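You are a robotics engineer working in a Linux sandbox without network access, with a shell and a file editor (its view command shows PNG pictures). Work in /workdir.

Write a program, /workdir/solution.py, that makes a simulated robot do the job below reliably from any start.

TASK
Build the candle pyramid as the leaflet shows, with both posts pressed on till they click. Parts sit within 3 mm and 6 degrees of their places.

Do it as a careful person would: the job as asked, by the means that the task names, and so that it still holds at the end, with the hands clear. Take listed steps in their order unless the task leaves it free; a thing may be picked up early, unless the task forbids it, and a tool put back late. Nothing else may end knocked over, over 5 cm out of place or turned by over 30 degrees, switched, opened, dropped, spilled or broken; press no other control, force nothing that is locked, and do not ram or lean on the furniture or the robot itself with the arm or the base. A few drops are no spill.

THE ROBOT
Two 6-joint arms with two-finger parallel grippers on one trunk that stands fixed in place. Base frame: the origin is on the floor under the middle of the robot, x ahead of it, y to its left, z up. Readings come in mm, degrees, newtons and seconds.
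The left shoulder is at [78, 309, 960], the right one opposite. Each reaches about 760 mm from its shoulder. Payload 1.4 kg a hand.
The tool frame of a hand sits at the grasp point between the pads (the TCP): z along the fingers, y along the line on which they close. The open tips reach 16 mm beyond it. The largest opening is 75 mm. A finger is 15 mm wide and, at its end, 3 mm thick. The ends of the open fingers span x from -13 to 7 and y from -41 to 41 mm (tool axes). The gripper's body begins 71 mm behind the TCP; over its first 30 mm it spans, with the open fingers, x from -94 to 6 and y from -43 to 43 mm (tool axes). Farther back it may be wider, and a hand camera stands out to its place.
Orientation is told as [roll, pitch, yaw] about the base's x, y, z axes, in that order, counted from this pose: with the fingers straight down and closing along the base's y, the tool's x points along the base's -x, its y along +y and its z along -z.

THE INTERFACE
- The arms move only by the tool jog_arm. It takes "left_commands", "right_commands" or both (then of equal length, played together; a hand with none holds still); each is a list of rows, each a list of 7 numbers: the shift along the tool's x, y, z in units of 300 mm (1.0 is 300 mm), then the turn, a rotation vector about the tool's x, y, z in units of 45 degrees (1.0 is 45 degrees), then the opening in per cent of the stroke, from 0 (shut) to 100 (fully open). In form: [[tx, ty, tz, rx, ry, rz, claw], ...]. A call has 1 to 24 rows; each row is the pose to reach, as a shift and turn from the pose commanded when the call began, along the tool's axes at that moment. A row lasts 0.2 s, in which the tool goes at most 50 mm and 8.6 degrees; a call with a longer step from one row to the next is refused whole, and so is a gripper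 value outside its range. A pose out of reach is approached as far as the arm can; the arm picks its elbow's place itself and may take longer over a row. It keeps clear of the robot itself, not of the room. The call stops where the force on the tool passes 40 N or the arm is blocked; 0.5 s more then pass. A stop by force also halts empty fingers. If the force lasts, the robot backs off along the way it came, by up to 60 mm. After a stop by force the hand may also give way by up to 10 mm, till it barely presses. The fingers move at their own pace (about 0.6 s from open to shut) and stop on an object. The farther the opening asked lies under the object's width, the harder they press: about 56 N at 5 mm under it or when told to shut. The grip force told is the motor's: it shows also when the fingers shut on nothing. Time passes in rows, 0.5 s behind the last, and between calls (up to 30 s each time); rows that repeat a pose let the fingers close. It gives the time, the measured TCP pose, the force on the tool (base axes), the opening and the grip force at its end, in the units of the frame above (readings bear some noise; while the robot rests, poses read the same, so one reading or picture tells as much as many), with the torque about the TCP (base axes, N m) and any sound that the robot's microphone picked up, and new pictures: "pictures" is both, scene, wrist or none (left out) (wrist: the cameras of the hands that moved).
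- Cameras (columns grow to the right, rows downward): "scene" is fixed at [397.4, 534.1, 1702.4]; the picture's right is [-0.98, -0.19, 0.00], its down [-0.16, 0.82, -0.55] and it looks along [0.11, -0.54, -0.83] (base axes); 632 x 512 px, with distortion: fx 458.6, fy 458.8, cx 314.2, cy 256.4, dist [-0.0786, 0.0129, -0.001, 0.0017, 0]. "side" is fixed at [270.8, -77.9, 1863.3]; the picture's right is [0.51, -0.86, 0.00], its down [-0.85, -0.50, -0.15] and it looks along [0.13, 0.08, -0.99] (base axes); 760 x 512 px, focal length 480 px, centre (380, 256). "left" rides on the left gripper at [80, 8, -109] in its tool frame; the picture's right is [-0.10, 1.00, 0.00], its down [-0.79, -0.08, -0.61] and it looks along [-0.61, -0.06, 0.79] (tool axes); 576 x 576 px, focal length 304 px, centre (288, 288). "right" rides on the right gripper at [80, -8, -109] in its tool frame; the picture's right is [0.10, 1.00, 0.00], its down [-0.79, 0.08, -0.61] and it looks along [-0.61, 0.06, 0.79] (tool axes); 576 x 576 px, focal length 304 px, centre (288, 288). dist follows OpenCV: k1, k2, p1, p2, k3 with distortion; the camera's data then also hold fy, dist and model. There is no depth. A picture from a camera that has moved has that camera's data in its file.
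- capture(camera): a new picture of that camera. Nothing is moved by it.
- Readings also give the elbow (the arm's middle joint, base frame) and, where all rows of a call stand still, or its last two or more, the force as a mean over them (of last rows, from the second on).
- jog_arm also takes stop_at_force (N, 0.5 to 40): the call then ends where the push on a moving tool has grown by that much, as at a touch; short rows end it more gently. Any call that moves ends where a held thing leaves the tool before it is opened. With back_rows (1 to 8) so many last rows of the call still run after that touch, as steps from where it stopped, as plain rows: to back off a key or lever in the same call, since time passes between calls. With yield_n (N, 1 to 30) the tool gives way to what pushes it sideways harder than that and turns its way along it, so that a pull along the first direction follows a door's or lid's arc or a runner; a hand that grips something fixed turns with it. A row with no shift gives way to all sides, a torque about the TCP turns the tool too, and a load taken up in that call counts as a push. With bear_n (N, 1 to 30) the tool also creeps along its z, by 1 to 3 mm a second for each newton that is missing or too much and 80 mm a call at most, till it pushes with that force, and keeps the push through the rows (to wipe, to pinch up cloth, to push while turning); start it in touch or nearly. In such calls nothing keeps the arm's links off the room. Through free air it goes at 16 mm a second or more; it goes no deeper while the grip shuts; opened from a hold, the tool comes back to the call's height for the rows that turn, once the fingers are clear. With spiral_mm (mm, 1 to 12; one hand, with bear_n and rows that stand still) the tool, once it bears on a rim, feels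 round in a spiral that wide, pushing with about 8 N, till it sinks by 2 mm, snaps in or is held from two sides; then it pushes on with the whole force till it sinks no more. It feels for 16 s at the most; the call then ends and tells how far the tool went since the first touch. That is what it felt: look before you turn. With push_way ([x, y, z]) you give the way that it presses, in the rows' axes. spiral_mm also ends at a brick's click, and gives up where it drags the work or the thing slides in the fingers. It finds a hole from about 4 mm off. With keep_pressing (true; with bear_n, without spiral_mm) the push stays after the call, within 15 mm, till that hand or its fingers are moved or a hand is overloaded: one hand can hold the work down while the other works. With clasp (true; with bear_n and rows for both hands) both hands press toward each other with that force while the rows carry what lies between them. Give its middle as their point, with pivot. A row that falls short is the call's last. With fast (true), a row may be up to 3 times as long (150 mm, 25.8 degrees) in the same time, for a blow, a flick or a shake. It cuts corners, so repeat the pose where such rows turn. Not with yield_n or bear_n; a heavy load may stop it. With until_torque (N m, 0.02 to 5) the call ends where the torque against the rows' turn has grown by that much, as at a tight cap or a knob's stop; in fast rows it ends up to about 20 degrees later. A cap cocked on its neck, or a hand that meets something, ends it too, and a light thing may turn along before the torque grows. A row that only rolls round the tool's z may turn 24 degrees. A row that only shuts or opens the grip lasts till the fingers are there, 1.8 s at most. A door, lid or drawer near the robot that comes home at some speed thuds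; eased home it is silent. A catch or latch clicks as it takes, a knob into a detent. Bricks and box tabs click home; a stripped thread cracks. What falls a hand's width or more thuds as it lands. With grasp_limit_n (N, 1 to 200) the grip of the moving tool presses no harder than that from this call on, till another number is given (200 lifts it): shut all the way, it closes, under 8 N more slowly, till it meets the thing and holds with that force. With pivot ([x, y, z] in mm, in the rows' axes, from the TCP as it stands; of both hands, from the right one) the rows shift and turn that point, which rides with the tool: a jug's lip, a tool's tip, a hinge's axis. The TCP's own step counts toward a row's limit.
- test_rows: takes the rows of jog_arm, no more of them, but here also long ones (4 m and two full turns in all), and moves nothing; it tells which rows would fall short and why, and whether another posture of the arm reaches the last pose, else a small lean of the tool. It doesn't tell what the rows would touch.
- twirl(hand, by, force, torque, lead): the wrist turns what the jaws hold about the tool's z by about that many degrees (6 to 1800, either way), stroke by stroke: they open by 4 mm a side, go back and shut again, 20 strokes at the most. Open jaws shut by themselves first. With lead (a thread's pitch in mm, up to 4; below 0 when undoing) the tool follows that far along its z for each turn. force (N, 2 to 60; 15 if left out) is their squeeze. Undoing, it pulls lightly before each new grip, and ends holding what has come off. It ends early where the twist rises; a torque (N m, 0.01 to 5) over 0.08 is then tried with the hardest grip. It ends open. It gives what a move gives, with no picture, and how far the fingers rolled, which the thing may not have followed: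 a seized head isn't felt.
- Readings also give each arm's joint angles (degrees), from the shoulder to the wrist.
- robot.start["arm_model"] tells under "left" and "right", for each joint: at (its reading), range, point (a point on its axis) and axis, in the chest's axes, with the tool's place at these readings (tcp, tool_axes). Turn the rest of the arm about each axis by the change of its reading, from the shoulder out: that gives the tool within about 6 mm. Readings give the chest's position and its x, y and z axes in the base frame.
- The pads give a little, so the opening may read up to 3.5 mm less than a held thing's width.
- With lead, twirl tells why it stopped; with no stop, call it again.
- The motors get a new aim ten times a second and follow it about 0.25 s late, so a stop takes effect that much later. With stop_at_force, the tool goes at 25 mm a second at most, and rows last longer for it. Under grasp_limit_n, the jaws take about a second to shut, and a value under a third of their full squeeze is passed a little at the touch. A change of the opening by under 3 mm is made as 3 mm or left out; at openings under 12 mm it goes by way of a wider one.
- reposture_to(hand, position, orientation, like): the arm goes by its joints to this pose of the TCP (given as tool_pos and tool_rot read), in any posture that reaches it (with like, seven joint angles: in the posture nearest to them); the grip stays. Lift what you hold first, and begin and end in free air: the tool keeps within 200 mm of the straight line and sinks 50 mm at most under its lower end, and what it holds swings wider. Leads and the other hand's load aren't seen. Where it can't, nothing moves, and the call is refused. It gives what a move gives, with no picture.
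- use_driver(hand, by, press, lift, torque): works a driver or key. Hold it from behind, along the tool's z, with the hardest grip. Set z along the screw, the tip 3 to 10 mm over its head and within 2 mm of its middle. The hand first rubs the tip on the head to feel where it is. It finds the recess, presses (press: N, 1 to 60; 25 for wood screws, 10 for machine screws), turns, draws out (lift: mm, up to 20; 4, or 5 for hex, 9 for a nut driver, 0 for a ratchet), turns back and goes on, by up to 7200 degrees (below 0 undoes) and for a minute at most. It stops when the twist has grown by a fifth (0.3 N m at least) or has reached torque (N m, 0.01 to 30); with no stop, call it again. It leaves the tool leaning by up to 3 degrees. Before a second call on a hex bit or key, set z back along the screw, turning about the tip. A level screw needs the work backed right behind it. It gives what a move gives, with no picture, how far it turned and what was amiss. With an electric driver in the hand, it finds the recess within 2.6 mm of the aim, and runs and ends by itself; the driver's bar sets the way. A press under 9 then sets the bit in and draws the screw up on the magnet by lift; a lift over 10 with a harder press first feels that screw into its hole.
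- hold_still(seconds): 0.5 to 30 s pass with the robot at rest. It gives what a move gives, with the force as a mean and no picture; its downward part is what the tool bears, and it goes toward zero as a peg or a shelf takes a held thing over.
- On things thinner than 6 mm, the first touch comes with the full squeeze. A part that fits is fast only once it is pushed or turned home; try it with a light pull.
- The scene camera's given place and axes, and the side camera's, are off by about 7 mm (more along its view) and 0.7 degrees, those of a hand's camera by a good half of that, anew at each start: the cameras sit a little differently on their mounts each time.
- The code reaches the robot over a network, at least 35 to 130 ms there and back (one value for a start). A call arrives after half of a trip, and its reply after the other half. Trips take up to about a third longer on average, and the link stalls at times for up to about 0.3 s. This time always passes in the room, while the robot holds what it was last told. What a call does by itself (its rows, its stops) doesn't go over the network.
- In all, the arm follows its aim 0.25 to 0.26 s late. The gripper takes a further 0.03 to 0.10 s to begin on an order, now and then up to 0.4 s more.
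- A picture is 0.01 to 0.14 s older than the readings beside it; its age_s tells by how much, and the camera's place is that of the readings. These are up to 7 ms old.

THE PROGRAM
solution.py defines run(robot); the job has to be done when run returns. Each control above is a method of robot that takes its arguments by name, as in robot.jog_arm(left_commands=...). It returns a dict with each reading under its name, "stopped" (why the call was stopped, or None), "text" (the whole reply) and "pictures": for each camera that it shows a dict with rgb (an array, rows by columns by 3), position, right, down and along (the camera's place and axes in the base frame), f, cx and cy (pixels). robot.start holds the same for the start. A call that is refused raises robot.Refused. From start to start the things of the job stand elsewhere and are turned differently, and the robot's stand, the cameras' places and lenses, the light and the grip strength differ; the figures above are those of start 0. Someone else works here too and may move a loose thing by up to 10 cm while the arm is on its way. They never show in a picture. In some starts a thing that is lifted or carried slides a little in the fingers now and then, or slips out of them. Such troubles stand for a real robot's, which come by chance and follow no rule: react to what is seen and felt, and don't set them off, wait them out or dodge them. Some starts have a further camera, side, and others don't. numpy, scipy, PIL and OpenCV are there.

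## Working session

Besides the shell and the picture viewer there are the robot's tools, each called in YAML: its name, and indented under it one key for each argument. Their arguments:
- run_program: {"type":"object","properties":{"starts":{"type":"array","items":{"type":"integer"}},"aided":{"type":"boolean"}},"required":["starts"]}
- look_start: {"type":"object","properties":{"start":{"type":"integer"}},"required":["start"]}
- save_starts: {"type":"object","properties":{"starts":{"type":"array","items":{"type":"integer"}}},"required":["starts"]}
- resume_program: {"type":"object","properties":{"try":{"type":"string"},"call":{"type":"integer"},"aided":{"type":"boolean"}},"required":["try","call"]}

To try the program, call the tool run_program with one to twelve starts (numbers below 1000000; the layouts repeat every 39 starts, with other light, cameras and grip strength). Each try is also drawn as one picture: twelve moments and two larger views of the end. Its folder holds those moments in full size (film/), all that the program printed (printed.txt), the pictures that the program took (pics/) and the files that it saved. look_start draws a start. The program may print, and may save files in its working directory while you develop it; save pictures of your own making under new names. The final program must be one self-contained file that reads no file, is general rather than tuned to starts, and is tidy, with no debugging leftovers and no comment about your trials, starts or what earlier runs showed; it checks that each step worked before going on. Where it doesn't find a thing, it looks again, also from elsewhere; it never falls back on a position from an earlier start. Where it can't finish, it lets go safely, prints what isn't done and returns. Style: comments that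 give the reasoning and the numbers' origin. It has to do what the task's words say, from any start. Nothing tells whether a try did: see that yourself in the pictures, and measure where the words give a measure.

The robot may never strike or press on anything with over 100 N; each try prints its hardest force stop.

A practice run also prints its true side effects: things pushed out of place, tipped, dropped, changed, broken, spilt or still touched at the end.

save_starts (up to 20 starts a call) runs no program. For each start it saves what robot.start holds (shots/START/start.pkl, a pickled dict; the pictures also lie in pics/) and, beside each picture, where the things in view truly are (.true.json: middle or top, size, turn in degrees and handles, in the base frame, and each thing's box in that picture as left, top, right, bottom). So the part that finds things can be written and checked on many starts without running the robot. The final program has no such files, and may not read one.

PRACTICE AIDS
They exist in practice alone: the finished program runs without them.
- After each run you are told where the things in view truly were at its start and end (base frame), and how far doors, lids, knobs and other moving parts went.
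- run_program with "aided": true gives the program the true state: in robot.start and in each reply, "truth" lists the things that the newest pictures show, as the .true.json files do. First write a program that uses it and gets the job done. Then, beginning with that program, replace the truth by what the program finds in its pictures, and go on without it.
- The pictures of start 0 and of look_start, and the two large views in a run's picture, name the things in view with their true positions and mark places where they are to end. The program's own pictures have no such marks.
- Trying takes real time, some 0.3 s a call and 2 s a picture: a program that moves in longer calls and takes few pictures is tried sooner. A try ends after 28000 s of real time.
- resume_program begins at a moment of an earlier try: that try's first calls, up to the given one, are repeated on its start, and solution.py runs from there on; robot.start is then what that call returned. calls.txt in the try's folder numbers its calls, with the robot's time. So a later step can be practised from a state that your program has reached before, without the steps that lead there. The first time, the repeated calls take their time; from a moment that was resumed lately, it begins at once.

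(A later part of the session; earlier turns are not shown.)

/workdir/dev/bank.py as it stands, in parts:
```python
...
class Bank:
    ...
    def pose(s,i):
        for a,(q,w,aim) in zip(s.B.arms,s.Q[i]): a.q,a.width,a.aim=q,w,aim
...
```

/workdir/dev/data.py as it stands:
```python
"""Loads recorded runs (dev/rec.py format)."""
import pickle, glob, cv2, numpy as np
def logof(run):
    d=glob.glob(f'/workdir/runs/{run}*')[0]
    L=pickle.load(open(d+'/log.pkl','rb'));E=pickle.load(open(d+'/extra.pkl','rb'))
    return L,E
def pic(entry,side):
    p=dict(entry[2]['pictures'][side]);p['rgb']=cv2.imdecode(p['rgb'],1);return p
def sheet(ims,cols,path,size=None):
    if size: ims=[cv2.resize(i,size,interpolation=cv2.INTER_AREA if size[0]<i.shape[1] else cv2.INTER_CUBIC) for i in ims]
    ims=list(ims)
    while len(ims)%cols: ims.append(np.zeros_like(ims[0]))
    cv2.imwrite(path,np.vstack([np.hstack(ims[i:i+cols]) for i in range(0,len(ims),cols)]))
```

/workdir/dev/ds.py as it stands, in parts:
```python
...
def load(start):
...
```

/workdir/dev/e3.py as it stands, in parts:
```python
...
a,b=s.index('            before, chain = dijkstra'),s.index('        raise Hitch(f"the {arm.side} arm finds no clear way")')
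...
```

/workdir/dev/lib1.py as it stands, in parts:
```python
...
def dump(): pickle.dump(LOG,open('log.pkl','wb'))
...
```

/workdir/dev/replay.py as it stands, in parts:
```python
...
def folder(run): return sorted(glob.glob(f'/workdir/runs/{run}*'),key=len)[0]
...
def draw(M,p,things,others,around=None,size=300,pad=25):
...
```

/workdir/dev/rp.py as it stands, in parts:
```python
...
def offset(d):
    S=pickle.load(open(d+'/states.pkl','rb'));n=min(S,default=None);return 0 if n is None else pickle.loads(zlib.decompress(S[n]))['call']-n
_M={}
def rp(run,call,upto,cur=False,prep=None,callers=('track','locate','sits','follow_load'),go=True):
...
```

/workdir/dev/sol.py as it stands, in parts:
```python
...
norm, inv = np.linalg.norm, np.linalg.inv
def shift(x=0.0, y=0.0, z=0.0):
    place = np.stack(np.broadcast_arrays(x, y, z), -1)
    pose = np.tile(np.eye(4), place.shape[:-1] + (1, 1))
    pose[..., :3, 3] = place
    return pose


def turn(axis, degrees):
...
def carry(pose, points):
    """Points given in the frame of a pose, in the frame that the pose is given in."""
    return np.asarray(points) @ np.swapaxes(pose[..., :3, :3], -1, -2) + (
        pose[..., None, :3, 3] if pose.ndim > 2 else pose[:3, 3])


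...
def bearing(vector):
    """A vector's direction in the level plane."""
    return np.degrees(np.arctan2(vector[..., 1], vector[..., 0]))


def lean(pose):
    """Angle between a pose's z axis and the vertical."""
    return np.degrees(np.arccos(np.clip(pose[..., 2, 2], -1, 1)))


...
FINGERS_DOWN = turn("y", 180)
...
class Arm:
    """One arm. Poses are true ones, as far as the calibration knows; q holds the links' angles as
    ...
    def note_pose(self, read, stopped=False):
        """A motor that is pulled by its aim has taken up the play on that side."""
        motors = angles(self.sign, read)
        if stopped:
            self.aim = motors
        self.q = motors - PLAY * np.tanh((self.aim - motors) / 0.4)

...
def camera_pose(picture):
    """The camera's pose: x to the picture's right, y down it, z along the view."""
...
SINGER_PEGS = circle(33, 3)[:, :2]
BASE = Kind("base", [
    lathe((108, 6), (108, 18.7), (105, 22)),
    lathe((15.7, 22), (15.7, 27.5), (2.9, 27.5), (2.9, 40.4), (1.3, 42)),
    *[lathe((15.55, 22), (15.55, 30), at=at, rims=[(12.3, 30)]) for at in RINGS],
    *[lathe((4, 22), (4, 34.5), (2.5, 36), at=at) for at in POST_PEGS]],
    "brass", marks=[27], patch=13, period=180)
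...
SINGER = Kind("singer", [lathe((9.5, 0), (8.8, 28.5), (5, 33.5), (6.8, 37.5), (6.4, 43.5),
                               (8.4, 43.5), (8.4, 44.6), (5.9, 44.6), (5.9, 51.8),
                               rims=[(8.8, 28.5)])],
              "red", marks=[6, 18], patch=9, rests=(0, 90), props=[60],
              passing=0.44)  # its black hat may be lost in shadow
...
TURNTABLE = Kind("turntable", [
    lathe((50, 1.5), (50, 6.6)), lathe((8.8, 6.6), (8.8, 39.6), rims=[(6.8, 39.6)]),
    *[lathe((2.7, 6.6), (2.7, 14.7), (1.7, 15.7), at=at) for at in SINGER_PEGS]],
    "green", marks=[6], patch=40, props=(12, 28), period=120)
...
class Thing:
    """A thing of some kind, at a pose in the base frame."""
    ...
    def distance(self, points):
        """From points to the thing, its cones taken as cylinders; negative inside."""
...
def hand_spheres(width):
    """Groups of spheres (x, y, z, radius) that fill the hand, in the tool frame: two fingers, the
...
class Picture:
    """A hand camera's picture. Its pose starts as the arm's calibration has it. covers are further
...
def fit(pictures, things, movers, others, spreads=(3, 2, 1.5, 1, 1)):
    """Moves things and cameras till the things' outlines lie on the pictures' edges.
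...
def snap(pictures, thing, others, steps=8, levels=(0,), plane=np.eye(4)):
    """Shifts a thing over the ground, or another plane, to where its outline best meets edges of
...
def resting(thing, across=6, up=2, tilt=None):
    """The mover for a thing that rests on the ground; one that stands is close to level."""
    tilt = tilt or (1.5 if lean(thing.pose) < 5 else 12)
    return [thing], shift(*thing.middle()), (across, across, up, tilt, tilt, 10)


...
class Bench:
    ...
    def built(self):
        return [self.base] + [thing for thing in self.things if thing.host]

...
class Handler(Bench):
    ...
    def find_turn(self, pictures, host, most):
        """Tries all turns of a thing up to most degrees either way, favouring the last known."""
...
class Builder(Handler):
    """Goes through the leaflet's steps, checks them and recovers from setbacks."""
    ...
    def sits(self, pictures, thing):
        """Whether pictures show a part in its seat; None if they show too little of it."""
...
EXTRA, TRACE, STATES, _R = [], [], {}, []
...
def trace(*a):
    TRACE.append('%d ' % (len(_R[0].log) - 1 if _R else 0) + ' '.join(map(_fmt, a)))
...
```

View /workdir/v/x.png

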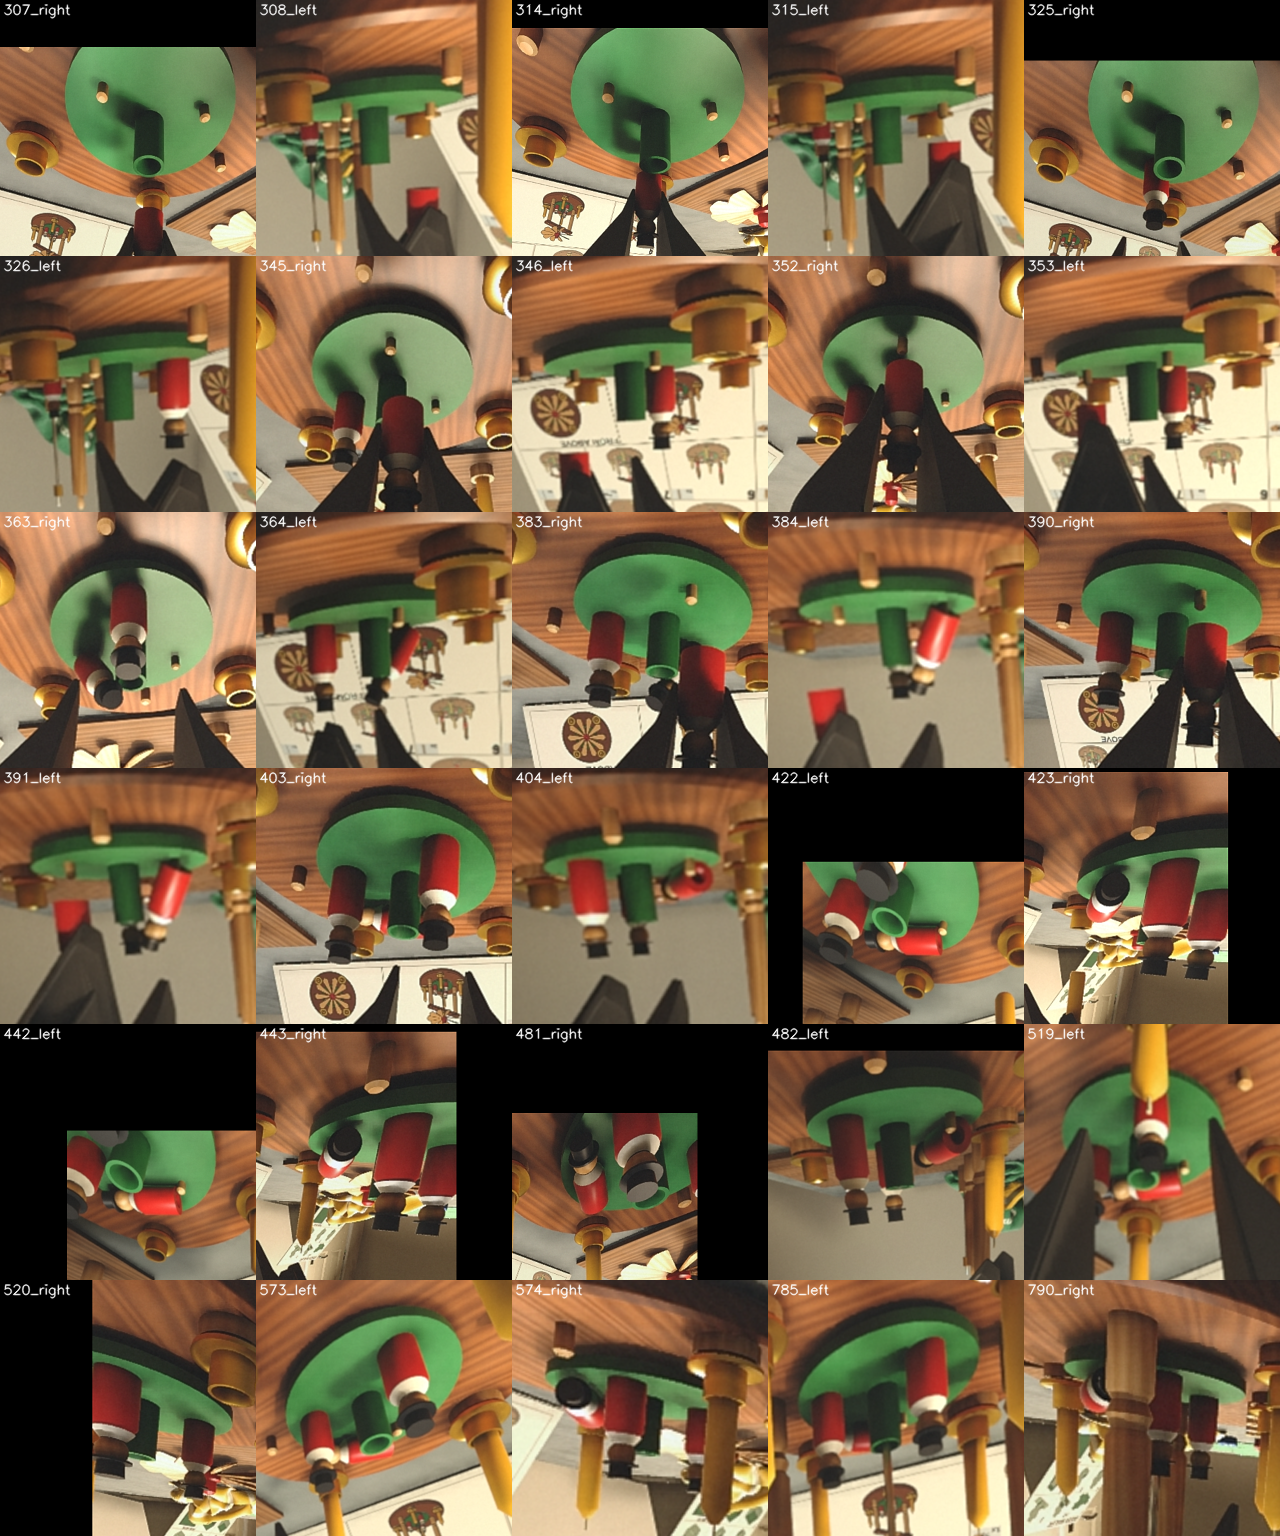

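```bash
cd /workdir/dev; sed -n 300,326p ../runs/046_start499/calls.txt | tr '\n' ';'; cat replay.py | head -60; cat > g499.py <<'E'
import os;os.environ['OPENBLAS_NUM_THREADS']='1'
from sol import *
import json,pickle,glob,sys
from replay import draw
import sol
from data import sheet
np.set_printoptions(precision=1,suppress=True,linewidth=200)
d='/workdir/runs/046_start499/pics/'
class R: start=pickle.load(open('/workdir/shots/31/start.pkl','rb'))
arms=[Arm(R,s) for s in('left','right')]
def pic(n):
    f=glob.glob(d+f'{n:03d}_*.png')[0];c=json.load(open(f[:-3]+'json'));c['rgb']=cv2.imread(f)[...,::-1];a=arms['right' in f.split('/')[-1]]
    a.note_pose(camera_pose(c)@inv(a.given_mount),True);a.width=17;return Picture(a,c,[a],[])
ims=[]
for n in (345,349,352,363):
    p=pic(n);base=Thing(BASE,shift(521,10,740)@turn('z',-1));tt=Thing(TURNTABLE,shift(521,10,768))
    snap([p],tt,[],16);fit([p],[tt],[resting(tt,20,20,4)],[],(8,6,4,3,2,1))
    best=max(range(0,120,3),key=lambda y:snap([p],Thing(TURNTABLE,tt.pose@turn('z',y)),[],0));tt.pose=tt.pose@turn('z',best)
    fit([p],[tt],[resting(tt,5,5,3)],[],(3,2,1,1))
    S=[Thing(SINGER,tt.pose@shift(*g,6.6)) for g in SINGER_PEGS]
    tool=p.arm.tool;print(n,'tt',tt.score,tt.pose[:3,3],bearing(tt.pose[:,0]),'tilt',lean(tool@FINGERS_DOWN),'rot',Rotation.from_matrix((tool@inv(FINGERS_DOWN))[:3,:3]).as_euler('xyz',degrees=True))
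    for s in S: print('   singer foot in tool',carry(inv(tool),s.pose[:3,3]),'top',carry(inv(tool)@s.pose,(0,0,52)))
    if n==352:
        held=min(S,key=lambda s:norm(carry(inv(tool),s.pose[:3,3])[:2]))
        for dz in (0,-8,-16,-20):
            for w in (17,24,30,36,44):
                h=np.concatenate(hand_spheres(w));print(dz,w,[round((s.distance(carry(shift(z=dz)@tool,h[:,:3]))-h[:,3]).min(),1) for s in S if s is not held],end=' | ')
            print()
    ims.append(draw(sol,p,[tt]+S,[],tt,400,40))
sheet(ims,4,'/workdir/v/x.png')
E
python g499.py
```

```text
300 570.1 s jog_arm;301 571.1 s jog_arm;302 574.5 s jog_arm;303 579.9 s jog_arm;304 580.7 s jog_arm;305 586.3 s jog_arm;306 588.0 s jog_arm;307 588.1 s capture;308 588.2 s capture;309 589.8 s jog_arm;310 591.2 s jog_arm;311 591.2 s capture;312 591.3 s capture;313 593.5 s jog_arm;314 593.5 s capture;315 593.6 s capture;316 595.8 s jog_arm;317 597.1 s jog_arm;318 598.5 s jog_arm;319 600.0 s jog_arm;320 600.8 s jog_arm;321 601.5 s jog_arm;322 602.5 s jog_arm;323 605.1 s jog_arm;324 605.1 s capture;325 605.2 s capture;326 611.9 s jog_arm;"""replay(run, path=None): runs a solution offline on a recorded log. Returns module namespace; FITS holds (call, caller, pictures, things, others)."""
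import pickle,glob,cv2,numpy as np,sys,copy,traceback,types,os
from data import sheet
class End(BaseException): pass
def files(L,d):
    if not d: return {}
    C=[i for i,(n,k,r) in enumerate(L) if n=='capture' and k['camera']!='scene' and 'refused' not in r]
    F=sorted((f for f in glob.glob(d+'/pics/*.png') if f.endswith(('left.png','right.png')) and int(os.path.basename(f).split('_')[0])>0),key=lambda f:int(os.path.basename(f).split('_')[0]))
    assert len(F)>=len(C),(len(F),len(C))
    M=dict(zip(C[::-1],F[::-1]));assert all(f.endswith(L[i][1]['camera']+'.png') for i,f in M.items());return M
class Fake:
    class Refused(Exception): pass
    def __init__(s,L,upto,dir=None,off=0):
        s.dir,s.off=dir,off;s.L=L;s.files=files(L,dir);s.i=0;s.upto=upto;s.start=s.un(L[0][2]);s.log=[0];s.hook=None
    def un(s,r):
        r=dict(r)
        if r.get('pictures'): r['pictures']={k:dict(v,rgb=cv2.imdecode(v['rgb'],1) if v['rgb'] is not None else np.ascontiguousarray(cv2.imread(s.files[s.i])[...,::-1])) for k,v in r['pictures'].items()}
        return r
    def __getattr__(s,n):
        def f(**kw):
            s.i+=1;s.log.append(0)
            if s.i>=len(s.L) or s.i>s.upto: raise End('end of log')
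            if s.L[s.i][0]!=n: raise End(f'diverged at {s.i}: {n} vs {s.L[s.i][0]}')
            if 'refused' in s.L[s.i][2]: raise s.Refused(s.L[s.i][2]['refused'])
            return s.un(s.L[s.i][2])
        return f
def folder(run): return sorted(glob.glob(f'/workdir/runs/{run}*'),key=len)[0]
def replay(run,path=None,upto=1e9,prep=None,callers=('track','locate','seat','put_down')):
    d=folder(run);L=pickle.load(open(d+'/log.pkl','rb'));M=types.ModuleType('m')
    path=path or (d+'/solution.py' if os.path.exists(d+'/solution.py') else '/workdir/solution.py')
    exec(compile(open(path).read(),path,'exec'),M.__dict__);M.L=L;M.R=R=Fake(L,upto);M.FITS=[];f0=M.fit
    M.save_state=lambda *a,**k:None
    def fit(pictures,things,movers,others,*a,**k):
        r=f0(pictures,things,movers,others,*a,**k);c=sys._getframe(1).f_code.co_name
        if callers is None or c in callers: M.FITS.append((R.i,c,[copy.copy(p) for p in pictures],[copy.copy(t) for t in things],[copy.copy(t) for t in others if t not in things]))
        return r
    M.fit=fit
    if prep: prep(M)
    try: M._run(R)
    except End as e: print(e)
    except Exception: print(traceback.format_exc()[-700:])
    return M
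def draw(M,p,things,others,around=None,size=300,pad=25):
    im=np.ascontiguousarray((p.rgb if hasattr(p,'rgb') else np.clip((p.tone/1e3)**2-4,0,255).astype(np.uint8))[...,::-1]);uv=[p.edges(t,things+others)[1] for t in things]
    if around is None: lo,w=np.zeros(2),576
    else:
        u=p.project(M.carry(around.pose,around.kind.skin) if hasattr(around,'kind') else around)[0]
        lo,hi=u.min(0)-pad,u.max(0)+pad;w=(hi-lo).max();lo=(lo+hi)/2-w/2
    k=size/w;im=cv2.warpAffine(im,np.array([[k,0,-k*lo[0]],[0,k,-k*lo[1]]]),(size,size),flags=cv2.INTER_CUBIC)
    for n,u in enumerate(uv):
        for x in np.clip((u-lo)*k,-99,3000): cv2.circle(im,(int(x[0]*8),int(x[1]*8)),7,(255,255,0) if n==len(uv)-1 else (0,255,0),-1,cv2.LINE_AA,3)
    return np.ascontiguousarray(im[::-1,::-1])
def show(M,fits,path='/workdir/v/x.png',cols=6,size=260,pad=25,whole=False,around=None):
    ims=[]
    for i,c,P,T,O in fits:
        for p in P:
            im=draw(M,p,T,O,None if whole else around(T) if around else T[-1],size,pad);cv2.putText(im,f'{i} {c[:4]} {T[-1].score:.2f}',(3,14),0,.45,(255,255,255),1,cv2.LINE_AA);ims.append(im)
    sheet(ims,cols,path)
345 tt 0.510259381164348 [515.3  19.8 770.3] 19.15217256140597 tilt 23.019019223456 rot [  0.4 -23.   73.3]
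   singer foot in tool [-25.7 -30.5  87.3] top [-44.9 -29.7  39. ]
   singer foot in tool [-20.1  26.4  86. ] top [-39.3  27.1  37.7]
   singer foot in tool [22.9 -7.  68.4] top [ 3.6 -6.3 20.1]
349 tt 0.16602492058414153 [518.5  12.5 757.5] -1.3377601135496147 tilt 23.044395776419663 rot [  0.7 -23.   73. ]
   singer foot in tool [-13.6 -38.2  70. ] top [-31.1 -35.6  21.1]
   singer foot in tool [-26.1  17.   77.5] top [-43.6  19.6  28.6]
   singer foot in tool [25.5  1.8 58.1] top [7.9 4.4 9.3]
352 tt 0.1780180969238281 [516.4  10.9 762.1] 117.37025424742208 tilt 22.9523603715973 rot [ -0.3 -23.   73.2]
   singer foot in tool [-28.3  22.5  62.2] top [-43.2  19.5  12.5]
   singer foot in tool [25.   8.7 47.1] top [10.2  5.7 -2.7]
   singer foot in tool [-12.3 -32.4  60.7] top [-27.2 -35.3  10.9]
0 17 [np.float64(20.1), np.float64(19.0)] | 0 24 [np.float64(19.4), np.float64(16.2)] | 0 30 [np.float64(19.1), np.float64(14.0)] | 0 36 [np.float64(19.1), np.float64(11.8)] | 0 44 [np.float64(19.6), np.float64(9.3)] | 
-8 17 [np.float64(17.4), np.float64(16.8)] | -8 24 [np.float64(16.7), np.float64(13.9)] | -8 30 [np.float64(16.4), np.float64(11.6)] | -8 36 [np.float64(16.4), np.float64(9.5)] | -8 44 [np.float64(17.0), np.float64(7.1)] | 
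-16 17 [np.float64(13.8), np.float64(14.8)] | -16 24 [np.float64(13.3), np.float64(12.0)] | -16 30 [np.float64(13.2), np.float64(9.7)] | -16 36 [np.float64(13.4), np.float64(7.7)] | -16 44 [np.float64(14.3), np.float64(4.8)] | 
-20 17 [np.float64(12.4), np.float64(13.4)] | -20 24 [np.float64(11.8), np.float64(10.5)] | -20 30 [np.float64(11.7), np.float64(8.2)] | -20 36 [np.float64(12.0), np.float64(5.9)] | -20 44 [np.float64(13.0), np.float64(3.3)] | 
363 tt 0.3789873031174638 [518.   19.8 771.7] 21.853601921186765 tilt 22.132263519466825 rot [  0.7 -22.1  72.5]
   singer foot in tool [-27.9 -22.2  90. ] top [-48.5 -20.4  42.3]
   singer foot in tool [-18.9  34.3  88.2] top [-39.5  36.   40.5]
   singer foot in tool [21.4 -1.8 69.5] top [ 0.8 -0.  21.8]
```

```bash
cd /workdir/dev; cat > nb.py <<'E'
"""nb.py RUN..: after each insertion, what would sits() say of the other built parts?"""
from rp import *
import time
for run in sys.argv[1:]:
    out=[]
    def prep(M):
        v0=M.Builder.verify
        def verify(s,pictures,thing):
            if sys._getframe(1).f_code.co_name=='advance':
                keep=[(t,t.pose,t.score,t.seen) for t in s.things];kp=[(p,p.pose) for p in pictures]
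                tt=[t for t in s.built() if t.kind is M.TURNTABLE]
                for variant in 'AB':
                    if variant=='B':
                        if not tt or thing.host is tt[0] or thing is tt[0]: break
                        s.find_turn(pictures,tt[0],60);turn=M.TRACE[-1].split()[2:]
                    for o in s.built()[1:]:
                        if o is not thing and (variant=='A' or o.kind in(M.SINGER,M.TURNTABLE)):
                            p0=o.pose;r=s.sits(pictures,o);o.pose=p0
                            out.append((run,M.R.i,variant,thing.kind.name,o.kind.name,r,' '.join(M.TRACE[-1].split()[3:])+(' turn %s'%turn if variant=='B' else '')))
                for t,p,a,b in keep: t.pose,t.score,t.seen=p,a,b
                for p,q in kp: p.pose=q
            return v0(s,pictures,thing)
        if not hasattr(M,'v0'): M.v0=v0;M.Builder.verify=verify
        else: v0=M.v0;M.Builder.verify=verify
    S=sorted(pickle.load(open(folder(run)+'/states.pkl','rb')))
    try: M=rp(run,S[0],1e9,prep=prep,callers=())
    except Exception as e: print(run,'ERR',repr(e)[:100])
    pickle.dump(out,open(f'/tmp/nb_{run}.pkl','wb'));print(run,len(out),getattr(M,'end',''),flush=True)
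E
(nohup python nb.py 043_start391 043_start412 043_start428 043_start393 043_start400 > /tmp/n1.txt 2>&1 &); (nohup python nb.py 043_start407 043_start415 043_start417 043_start394 043_start405 > /tmp/n2.txt 2>&1 &)
cat > nd.py <<'E'
import glob,numpy as np
np.set_printoptions(precision=1,suppress=True)
A=[]
for f in sorted(glob.glob('/workdir/runs/04*/trace.txt')):
    g=[np.array(l.replace('[',' ').replace(']',' ').split()[2:4],float) for l in open(f) if l.split()[1:2]==['gauge']]
    if len(g)>1:
        print(f.split('/')[3],' '.join(str(x) for x in g))
        for a,b in zip(g,g[1:]):
            u=a/np.linalg.norm(a);A.append((np.linalg.norm(a),b@u,u[0]*b[1]-u[1]*b[0],np.linalg.norm(b),f.split('/')[3][:3]=='041'))
A=np.array(A);print(A[np.argsort(A[:,0])])
E
python nd.py; cat ../exp/cen.py
```

```text
041_start284 [-2.1  1.2] [-0.6 -1.4] [ 2.1 -1.4] [-1.4 -1.3] [-1.9 -1. ] [-0.6 -1.5]
041_start293 [-1.5 -2.1] [1.6 2.2] [-1.7 -1.6] [1.8 2.3]
041_start294 [-1.3  1.7] [-1.9  1.6] [ 0.6 -2.4] [-1.5  0.5] [ 2.3 -0.3] [-2.3  0. ]
041_start296 [-0.6  2.1] [0.9 2.9] [-1.4 -0.6] [-2.4 -1.2] [1.6 0.7] [-1.4 -1.1] [ 0.6 -1.4]
041_start299 [-1.4  1.5] [-2.1 -1.8] [1.7 1.7] [1.5 1.3] [2.7 1.4] [-1.9 -1.2]
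041_start302 [ 0.8 -1.5] [1.1 1.7] [-2.3 -0.2] [-1.4 -1.7] [-2.1 -2.1] [1.6 2. ]
041_start306 [ 1.7 -1.7] [-2.3  1.6] [ 2.  -2.2] [-2.6  0.7]
041_start308 [-1.2 -0.7] [-0.7 -2.5] [-1.2  0.5] [-1.6 -2. ] [-0.2 -1. ] [-1.5  1.7] [-1.7  1.9] [ 1.5 -2.3] [-1.6  0.2] [-0.7 -2.6] [-1.9  0.8]
041_start309 [-2.   1.1] [ 1.4 -1.4] [-0.8 -2.2] [-2.3  2.3] [0.9 1.4]
041_start311 [ 0.7 -1.9] [ 2.  -1.2] [-1.7  1.9] [ 0.9 -2. ] [-1.7  1.7]
043_start391 [-0.  -2.5] [0.2 1.2]
043_start393 [-1.8  2.3] [ 1.9 -2.1] [-2.2  2.1] [ 2.5 -2.2] [-2.6  2. ] [ 2.  -2.1] [-2.2 -0.3] [ 1.2 -2.3] [-2.3 -0.1]
043_start407 [-2.9 -0. ] [ 2.5 -0.2] [-0.6 -1.8]
043_start412 [1.1 2.1] [-2.1 -0.6]
043_start415 [-1.7 -1.4] [2.1 1.1] [-0.8  2. ]
043_start417 [ 1.2 -2.4] [-0.   2.2]
043_start428 [-1.9  1.8] [ 2.1 -1.9] [0.9 1.4]
044_start405 [-2.8  1.2] [-0.9 -0.5]
045_start394 [2.  1.7] [-1.5 -2.4] [ 1.9 -0.4]
[[ 1.  -1.4 -1.8  2.3  1. ]
 [ 1.3  0.7  2.5  2.6  1. ]
 [ 1.4  1.9  1.8  2.6  1. ]
 [ 1.5  0.5  2.5  2.5  1. ]
 [ 1.5  2.7  0.2  2.7  1. ]
 [ 1.6 -2.3 -0.4  2.3  1. ]
 [ 1.6  0.4  2.7  2.7  1. ]
 [ 1.7 -1.   1.8  2.   1. ]
 [ 1.7 -1.7 -0.4  1.8  1. ]
 [ 1.8  0.4  1.5  1.5  1. ]
 [ 1.9  2.1 -0.6  2.1  1. ]
 [ 2.   1.  -2.1  2.3  1. ]
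 [ 2.   3.  -0.7  3.   1. ]
 [ 2.  -1.4  1.8  2.3  1. ]
 [ 2.   1.8  1.5  2.3  1. ]
 [ 2.1  0.1  2.8  2.8  1. ]
 [ 2.1  2.4  0.5  2.5  1. ]
 [ 2.1  1.2  1.   1.6  1. ]
 [ 2.2  2.5 -1.7  3.   1. ]
 [ 2.2 -2.2 -0.9  2.4  1. ]
 [ 2.2 -2.3  0.5  2.4  0. ]
 [ 2.2  3.  -0.3  3.   1. ]
 [ 2.2 -0.9  2.4  2.6  0. ]
 [ 2.3  2.5  0.   2.5  1. ]
 [ 2.3 -1.9  0.6  2.   1. ]
 [ 2.3  1.5  1.6  2.2  1. ]
 [ 2.3 -2.3 -0.3  2.3  1. ]
 [ 2.3 -2.4  0.8  2.5  1. ]
 [ 2.3 -2.9 -0.4  2.9  1. ]
 [ 2.3 -1.4 -2.9  3.3  1. ]
 [ 2.4 -1.5  1.6  2.2  0. ]
 [ 2.4  0.2  2.1  2.2  0. ]
 [ 2.4 -2.8 -0.5  2.8  1. ]
 [ 2.4  2.  -0.1  2.   1. ]
 [ 2.4 -0.2  1.5  1.5  1. ]
 [ 2.5 -0.8 -1.3  1.6  1. ]
 [ 2.5 -2.   1.4  2.5  1. ]
 [ 2.5 -1.2  0.2  1.2  0. ]
 [ 2.5 -0.5 -1.8  1.9  0. ]
 [ 2.5 -0.4 -1.9  1.9  1. ]
 [ 2.5 -2.1  0.7  2.2  1. ]
 [ 2.5 -2.7  0.4  2.7  1. ]
 [ 2.6  0.9  0.5  1.   1. ]
 [ 2.6 -2.7  0.   2.7  1. ]
 [ 2.6 -1.  -2.1  2.3  0. ]
 [ 2.6 -0.2 -1.3  1.3  1. ]
 [ 2.6 -2.8 -0.1  2.8  0. ]
 [ 2.6 -2.7 -0.9  2.8  0. ]
 [ 2.7 -1.7  0.1  1.7  1. ]
 [ 2.7 -2.   1.   2.2  0. ]
 [ 2.7 -0.3 -2.   2.1  1. ]
 [ 2.7 -2.3  0.4  2.3  1. ]
 [ 2.7 -1.  -1.2  1.6  1. ]
 [ 2.8 -2.4 -0.2  2.4  1. ]
 [ 2.8 -2.9  0.7  3.   1. ]
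 [ 2.8 -0.7  1.8  1.9  0. ]
 [ 2.8 -3.  -0.2  3.   0. ]
 [ 2.8 -0.3  1.6  1.7  0. ]
 [ 2.9 -1.3 -1.8  2.2  0. ]
 [ 2.9 -2.5  0.2  2.5  0. ]
 [ 2.9 -2.8 -0.2  2.8  0. ]
 [ 3.  -2.5 -0.3  2.6  1. ]
 [ 3.  -2.3 -1.5  2.7  1. ]
 [ 3.  -1.   1.2  1.5  1. ]
 [ 3.  -2.2 -0.2  2.2  1. ]
 [ 3.  -3.3 -0.1  3.3  0. ]
 [ 3.   0.6  0.8  1.   0. ]
 [ 3.3  0.4 -1.6  1.7  1. ]
 [ 3.3 -2.9  0.4  2.9  0. ]
 [ 3.3 -3.3 -0.2  3.3  0. ]]
STEPS = [s for s in STEPS if s[0] in (TURNTABLE, POST, BAR, SPINDLE, FAN)]
LIMIT = (3400, 4)
def _centre(self, fan):
    rng = np.random.default_rng(int(self.base.pose[0, 3] * 100))
    def g(tag):
        o = self.gauge(fan)
        T = {t['name']: np.array(t['centre']) for r in self.robot.log[-2:] for t in r[2].get('truth', [])}
        T.update({t['name']: np.array(t['centre']) for t in self.robot.log[-1][2].get('truth', [])})
        trace('GAUGE', tag, o, norm(o), *[(T[n] - T['pyramid base'])[:2] * 1.0 if n in T and 'pyramid base' in T else None for n in ('fan wheel', 'cross bar', 'spindle')])
        return o
    o = g('first')
    for i in range(3):
        if norm(o) < 2.2:
            a = rng.uniform(0, 7); self.nudge(fan, 4.5 * np.array([np.cos(a), np.sin(a), 0]) - o); o = g('spoil')
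        beyond = (0.6, 1.2, 1.9)[(i + int(self.base.pose[0, 3])) % 3]
        self.nudge(fan, -o * (1 + beyond / norm(o))); o = g('fix%.1f' % beyond)
Builder.centre = _centre
```

```bash
cd /workdir; ls; ls dev | head -100; tail -5 /tmp/n1.txt /tmp/n2.txt; ls -la /tmp/nb_* ; ps aux | grep nb.py | head; nproc
```

```text
dev
exp
pics
runs
shots
solution.py
src
start0
v
a1.py
a2.py
a3.py
a4.py
a5.py
a6.py
b1.py
b10.py
b11.py
b2.py
b3.py
b4.pkl
b4.py
b5.py
b6.py
b7.py
b8.py
b9.py
bank.py
build.py
c1.py
c2.py
c3.py
c3a.txt
c3b.txt
c4.py
c5.py
c6.py
cal6.pkl
cal6x.pkl
cal_39.pkl
cal_40.pkl
cal_41.pkl
cal_49.pkl
cal_52.pkl
cal_55.pkl
cal_57.pkl
cal_61.pkl
cal_64.pkl
cal_75.pkl
cal_76.pkl
cs.py
d1.py
d2.py
d3.py
d4.py
d5.py
d6.py
d7.py
d8.py
data.py
dims.py
ds.py
e1.py
e2.py
e3.py
ed.py
en.py
eq.py
f1.py
f1a.txt
f1b.txt
f2.py
f3.py
f4.py
final_a.py
final_b.py
fitdev.py
floor_39.pkl
floor_40.pkl
floor_41.pkl
floor_49.pkl
floor_52.pkl
floor_55.pkl
floor_57.pkl
floor_61.pkl
floor_64.pkl
floor_75.pkl
floor_76.pkl
g1.py
g2.py
g3.py
g4.py
g499.py
g5.py
g6.py
g7.py
g8.py
h1.py
h10.py
h11.py
h2.py
h3.py
h4.py
h5.py
h6.py
h7.py
h8.py
h9.py
hi.sh
agent     1828  0.0  0.0   4320  2632 ?        S    04:02   0:00 grep nb.py
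2tail: option used in invalid context -- 5
ls: cannot access '/tmp/nb_*': No such file or directory
```

```bash
cd /workdir; cat src/90_run.py
```

```text
# --------------------------------------------------------------------------------------------
# The job
# --------------------------------------------------------------------------------------------

PATIENCE = 14  # moves and setbacks in a row without a further part built in
# A search that is left without any candidate ends in one of numpy's errors.
SETBACKS = Hitch, ValueError, IndexError


class Builder(Handler):
    """Goes through the leaflet's steps, checks them and recovers from setbacks."""

    def vacancies(self):
        """The seats still to fill, in the leaflet's order, and within a step the far ones first."""
        for kind, host_kind, places, depth in STEPS:
            filled = [(thing.host, thing.seat) for thing in self.things if thing.kind is kind]
            seats = [(host, place) for host in self.built() if host.kind is host_kind
                     for place in places if (host, place) not in filled]
            for seat in sorted(seats, key=lambda seat: -self.place(*seat)[0, 3]):
                yield kind, *seat, depth

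    def sits(self, pictures, thing):
        """Whether pictures show a part in its seat; None if they show too little of it."""
        seat = self.place(thing.host, thing.seat)
        trials = [Thing(thing.kind, pose) for pose in (
            thing.pose, seat @ turn("z", bearing((inv(seat) @ thing.pose)[:, 0])))]
        for trial in trials:
            fit(pictures, [trial], [([trial], trial.pose, (3, 3, 3, 5, 5, 5))], self.besides(thing))
        best = max(trials, key=lambda trial: trial.score)
        offset = inv(seat) @ best.pose
        trace("  sits", thing.kind.name, offset[:3, 3], lean(offset), best.score, best.seen)
        if best.seen < 60 and thing.kind is not POST:
            return None
        # The seats leave about a mm of play, so a part as low as this can only be in its seat.
        # A post has clicked, and pulling at it would lift the whole pyramid.
        if thing.kind is POST or (best.score > 0.25 and lean(offset) < 7
                                  and norm(offset[:3, 3] / (4.5, 4.5, 3)) < 1):
            thing.pose = seat @ turn("z", bearing(offset[:, 0]) if thing.kind is TURNTABLE else 0)
            return True
        thing.pose = best.pose
        return False

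    def verify(self, pictures, thing):
        """Makes sure that a part sits, with close looks if the pictures at hand leave a doubt."""
        if not self.sits(pictures, thing):
            for arm in self.arms:
                self.park(arm)
            pictures = self.inspect(thing.middle())
            self.track(pictures, thing.host)
            if self.sits(pictures, thing) is False:
                for rider in self.riders(thing):
                    rider.host = rider.seat = None
                raise Hitch(f"the {thing.kind.name} is not in its seat")

    def both_sides(self, points):
        """A picture from each hand of some points (base's frame), from well apart."""
        pictures = []
        for arm in self.arms:
            self.park(arm.partner)
            self.best_view(arm, carry(self.base.pose, points), (280, 330, 380),
                           pictures[0].pose[:3, 3] if pictures else None)
            pictures.append(self.look(arm))
        return pictures

    def review(self):
        """Checks the whole pyramid."""
        pictures = self.both_sides(circle(60, 12, 70))
        self.track(pictures, max(self.built(), key=lambda thing: thing.kind is TURNTABLE))
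        for thing in self.built()[1:]:
            if self.sits(pictures, thing) is False:
                self.verify([], thing)

    def gauge(self, fan):
        """How far, and which way, the fan's hub stands off the axis of the base and its posts."""
        posts = [(*peg, z) for peg in POST_PEGS for z in (60, 110, 160)]
        pictures = self.both_sides(np.r_[circle(10, 8, 241), posts])
        self.move(fan.host, self.place(self.base, fan.host.seat))
        fan.pose = self.place(fan.host, fan.seat)
        self.track(pictures, self.base)
        cameras = [([each], each.pose, (2, 2, 2, 0.4, 0.4, 0.4)) for each in pictures]
        plays = [(self.riders(thing), thing.pose, np.ones(6)) for thing in (fan, fan.host)]
        fit(pictures, [thing for thing in self.things if thing.kind in (BASE, POST, SPINDLE, FAN)],
            cameras + plays, self.things, (4, 3, 2, 1.5, 1, 1))
        trace("  gauge", carry(inv(self.base.pose), fan.middle()), fan.score, fan.seen, fan.host.seen)
        return self.base.pose[:3, :2] @ carry(inv(self.base.pose), fan.middle())[:2]

    def nudge(self, fan, way):
        """Takes the fan by its hub where it sits, and moves it sideways."""
        _, arm, hold, _ = plan(self, [fan], fan.pose, 0)
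        self.park(arm.partner)
        self.grasp(arm, fan, hold)
        spindle, fan.host = fan.host, None  # after a hitch it would have to be put on anew
        goal, hub = shift(*way) @ fan.pose @ inv(arm.grip), carry(arm.grip, (0, 0, 20))
        for stages in (2, 1, 1):
            arm.descend(goal, hub, stages)
        self.release(arm)
        fan.host = spindle

    def centre(self, fan):
        """Being top-heavy, the fan leans as far as the play of spindle and bar lets it, which is
        1.5 to 3 mm, by how they come to rest. The task allows 3 mm, and gauge() may be 0.8 mm off.
        Till it is surely within that, it is tipped over to the other side to settle anew."""
        offset = self.gauge(fan)
        for _ in range(8):
            if norm(offset) > 3 - 0.8:
                self.nudge(fan, -1.7 * offset)
                offset = self.gauge(fan)
        print(f"The fan's hub stands {norm(offset):.1f} mm off the pyramid's axis.")

    def advance(self, kind, host, place, depth):
        """Makes the next move toward filling a seat."""
        self.handled = None
        for arm in self.arms:
            if arm.load and arm.load.kind is not kind:  # an earlier step has come undone
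                self.set_aside(arm)
        if not self.loose(kind):
            raise Hitch(f"a {kind.name} is missing")
        self.handled, arm, hold, stop = plan(self, self.loose(kind), self.place(host, place), depth)
        trace(" ", arm.side, "tilt", lean(HOLDS[kind].tools[hold] @ FINGERS_DOWN), "stop" * (stop is not None))
        thing = self.handled
        self.park(arm.partner)
        if not arm.load:
            self.grasp(arm, thing, hold)
            self.lift(arm, rise_over(thing, thing.pose, arm.tool))
        if stop is not None:
            self.put_down(arm, stop)
            return
        insertion = Insertion(self, arm, host, place)
        insertion.run(depth)
        thing.host, thing.seat, self.handled = host, place, None
        self.release(arm)
        pictures = insertion.pictures()
        self.track(pictures, host)
        self.verify(pictures, thing)

    def withdraw(self):
        """Takes both hands up and away from whatever they may be touching."""
        for arm in self.arms:
            with suppress(Hitch):
                arm.relax()
            with suppress(Hitch):
                if arm.load and arm.load.kind is not BAR:
                    arm.hold = HOLDS[arm.load.kind].nearest(arm.grip, arm.width)
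                elif not arm.load and not arm.claw:
                    arm.set_width(STROKE / 2)
                if self.free(arm, arm.q[None])[0] < MARGIN:
                    self.lift(arm, 35)

    def find_base(self, pictures):
        """Finds the pyramid within 12 cm of its last place: first its round rim, then its turn."""
        pictures, start = nearest(pictures, self.base.middle(), []), self.base.pose
        shifts = product(range(-120, 121, 24), repeat=2) if pictures else []
        trials = [Thing(BASE, shift(x, y) @ start) for x, y in shifts]
        for trial in sorted(trials, key=lambda trial: -snap(pictures, trial, [], 12))[:4]:
            self.move(self.base, trial.pose)
            self.find_turn(pictures, self.base, 45)
            with suppress(Hitch):
                return self.track(pictures, self.base)
        self.move(self.base, start)
        raise Hitch("the pyramid's base is not to be seen")

    def reclaim(self, pictures):
        """Counts a loose part as built in if it is in a vacant seat after all. A post does not
        count without its click."""
        for kind, host, place, _ in list(self.vacancies()):
            for thing in self.loose(kind) * (kind is not POST):
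                if norm(thing.pose[:3, 3] - self.place(host, place)[:3, 3]) < 12:
                    thing.host, thing.seat = host, place
                    if not self.sits(nearest(pictures, thing.middle(), self.besides(thing)), thing):
                        thing.host = thing.seat = None

    def take_stock(self, mercy):
        """Looks over the table again, and searches for all that is no longer where it was. mercy
        lowers the score that a match needs."""
        self.unknown = TRAY + SPINDLE.height - 5
        pictures = self.tour()
        self.find_base(pictures)
        with suppress(Hitch):
            self.review()
        for thing in [thing for kind in PARTS for thing in self.loose(kind)]:
            if all(thing is not arm.load for arm in self.arms):
                trial, others = copy(thing), self.besides(thing)
                refine(nearest(pictures, thing.middle(), others), trial, others)
                trace("  stock", thing.kind.name, trial.middle() - thing.middle(), trial.score, trial.seen)
                if thing is self.handled or trial.score < 0.38 and trial.seen > 40:
                    self.things.remove(thing)
                    self.vacated.insert(0, np.r_[thing.middle()[:2], TRAY + 10])
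                elif trial.seen > 40:
                    thing.pose = trial.pose
        self.find_parts(pictures, 1, mercy)
        # What is still missing may be where it was after all, or lie among the parts built in.
        for place in [*self.vacated[:4], *carry(self.base.pose, circle(80, 4, 30))]:
            if any(map(self.missing, PARTS)):
                pictures += self.inspect(place)
                self.find_parts(pictures, 1, mercy)
        self.reclaim(pictures)

    def prepare(self):
        for _ in range(3):
            try:
                return self.survey()
            except SETBACKS as hitch:
                print(f"Surveying again, as {hitch}.")
                trace("HITCH", hitch)
                self.withdraw()
        raise Hitch("the arms could not be calibrated")

    def build(self):
        """Fills the seats one by one. A part that has come out again leaves its seat vacant."""
        best, idle = 0, 0
        while idle < PATIENCE:
            try:
                seat = next(self.vacancies(), None)
                checkpoint(self, seat)
                if not seat:
                    self.centre(next(thing for thing in self.things if thing.kind is FAN))
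                    return self.review()
                self.advance(*seat)
            except SETBACKS as hitch:
                print(f"Looking again, as {hitch}.")
                trace("HITCH", hitch)
                self.failed.append(self.aimed)
                self.withdraw()
                with suppress(*SETBACKS):
                    self.take_stock(0.02 * min(idle, 5))
                self.unknown = 0
            best, idle = max(best, len(self.built())), (idle + 1) * (len(self.built()) <= best)
        raise Hitch("one step failed again and again")

    def set_aside(self, arm):
        """Puts a load down wherever that is easiest."""
        def cost(pose):
            return efforts(self, arm, arm.load, pose, 0, [arm.hold])[0][0]
        for tilt in arm.load.kind.rests:
            with suppress(*SETBACKS):
                if arm.load:
                    self.put_down(arm, min(stops(self, arm.load, tilt, 12), key=cost))

    def leave(self):
        """Puts down what a hand still holds, and takes both arms away."""
        self.withdraw()
        for arm in sorted(self.arms, key=lambda arm: bool(arm.load)):
            if arm.load:
                self.set_aside(arm)
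            with suppress(*SETBACKS):
                self.park(arm)


def run(robot):
    builder = Builder(robot)
    try:
        builder.prepare()
        builder.build()
        print("The candle pyramid is built.")
    except Hitch as hitch:
        done = [thing.kind for thing in builder.things if thing.host]
        print(f"Giving up, as {hitch}. Not built in:", ", ".join(
            f"{PARTS[kind] - done.count(kind)} x {kind.name}"
            for kind, *_ in STEPS if done.count(kind) < PARTS[kind]) or "nothing")
    builder.leave()
```

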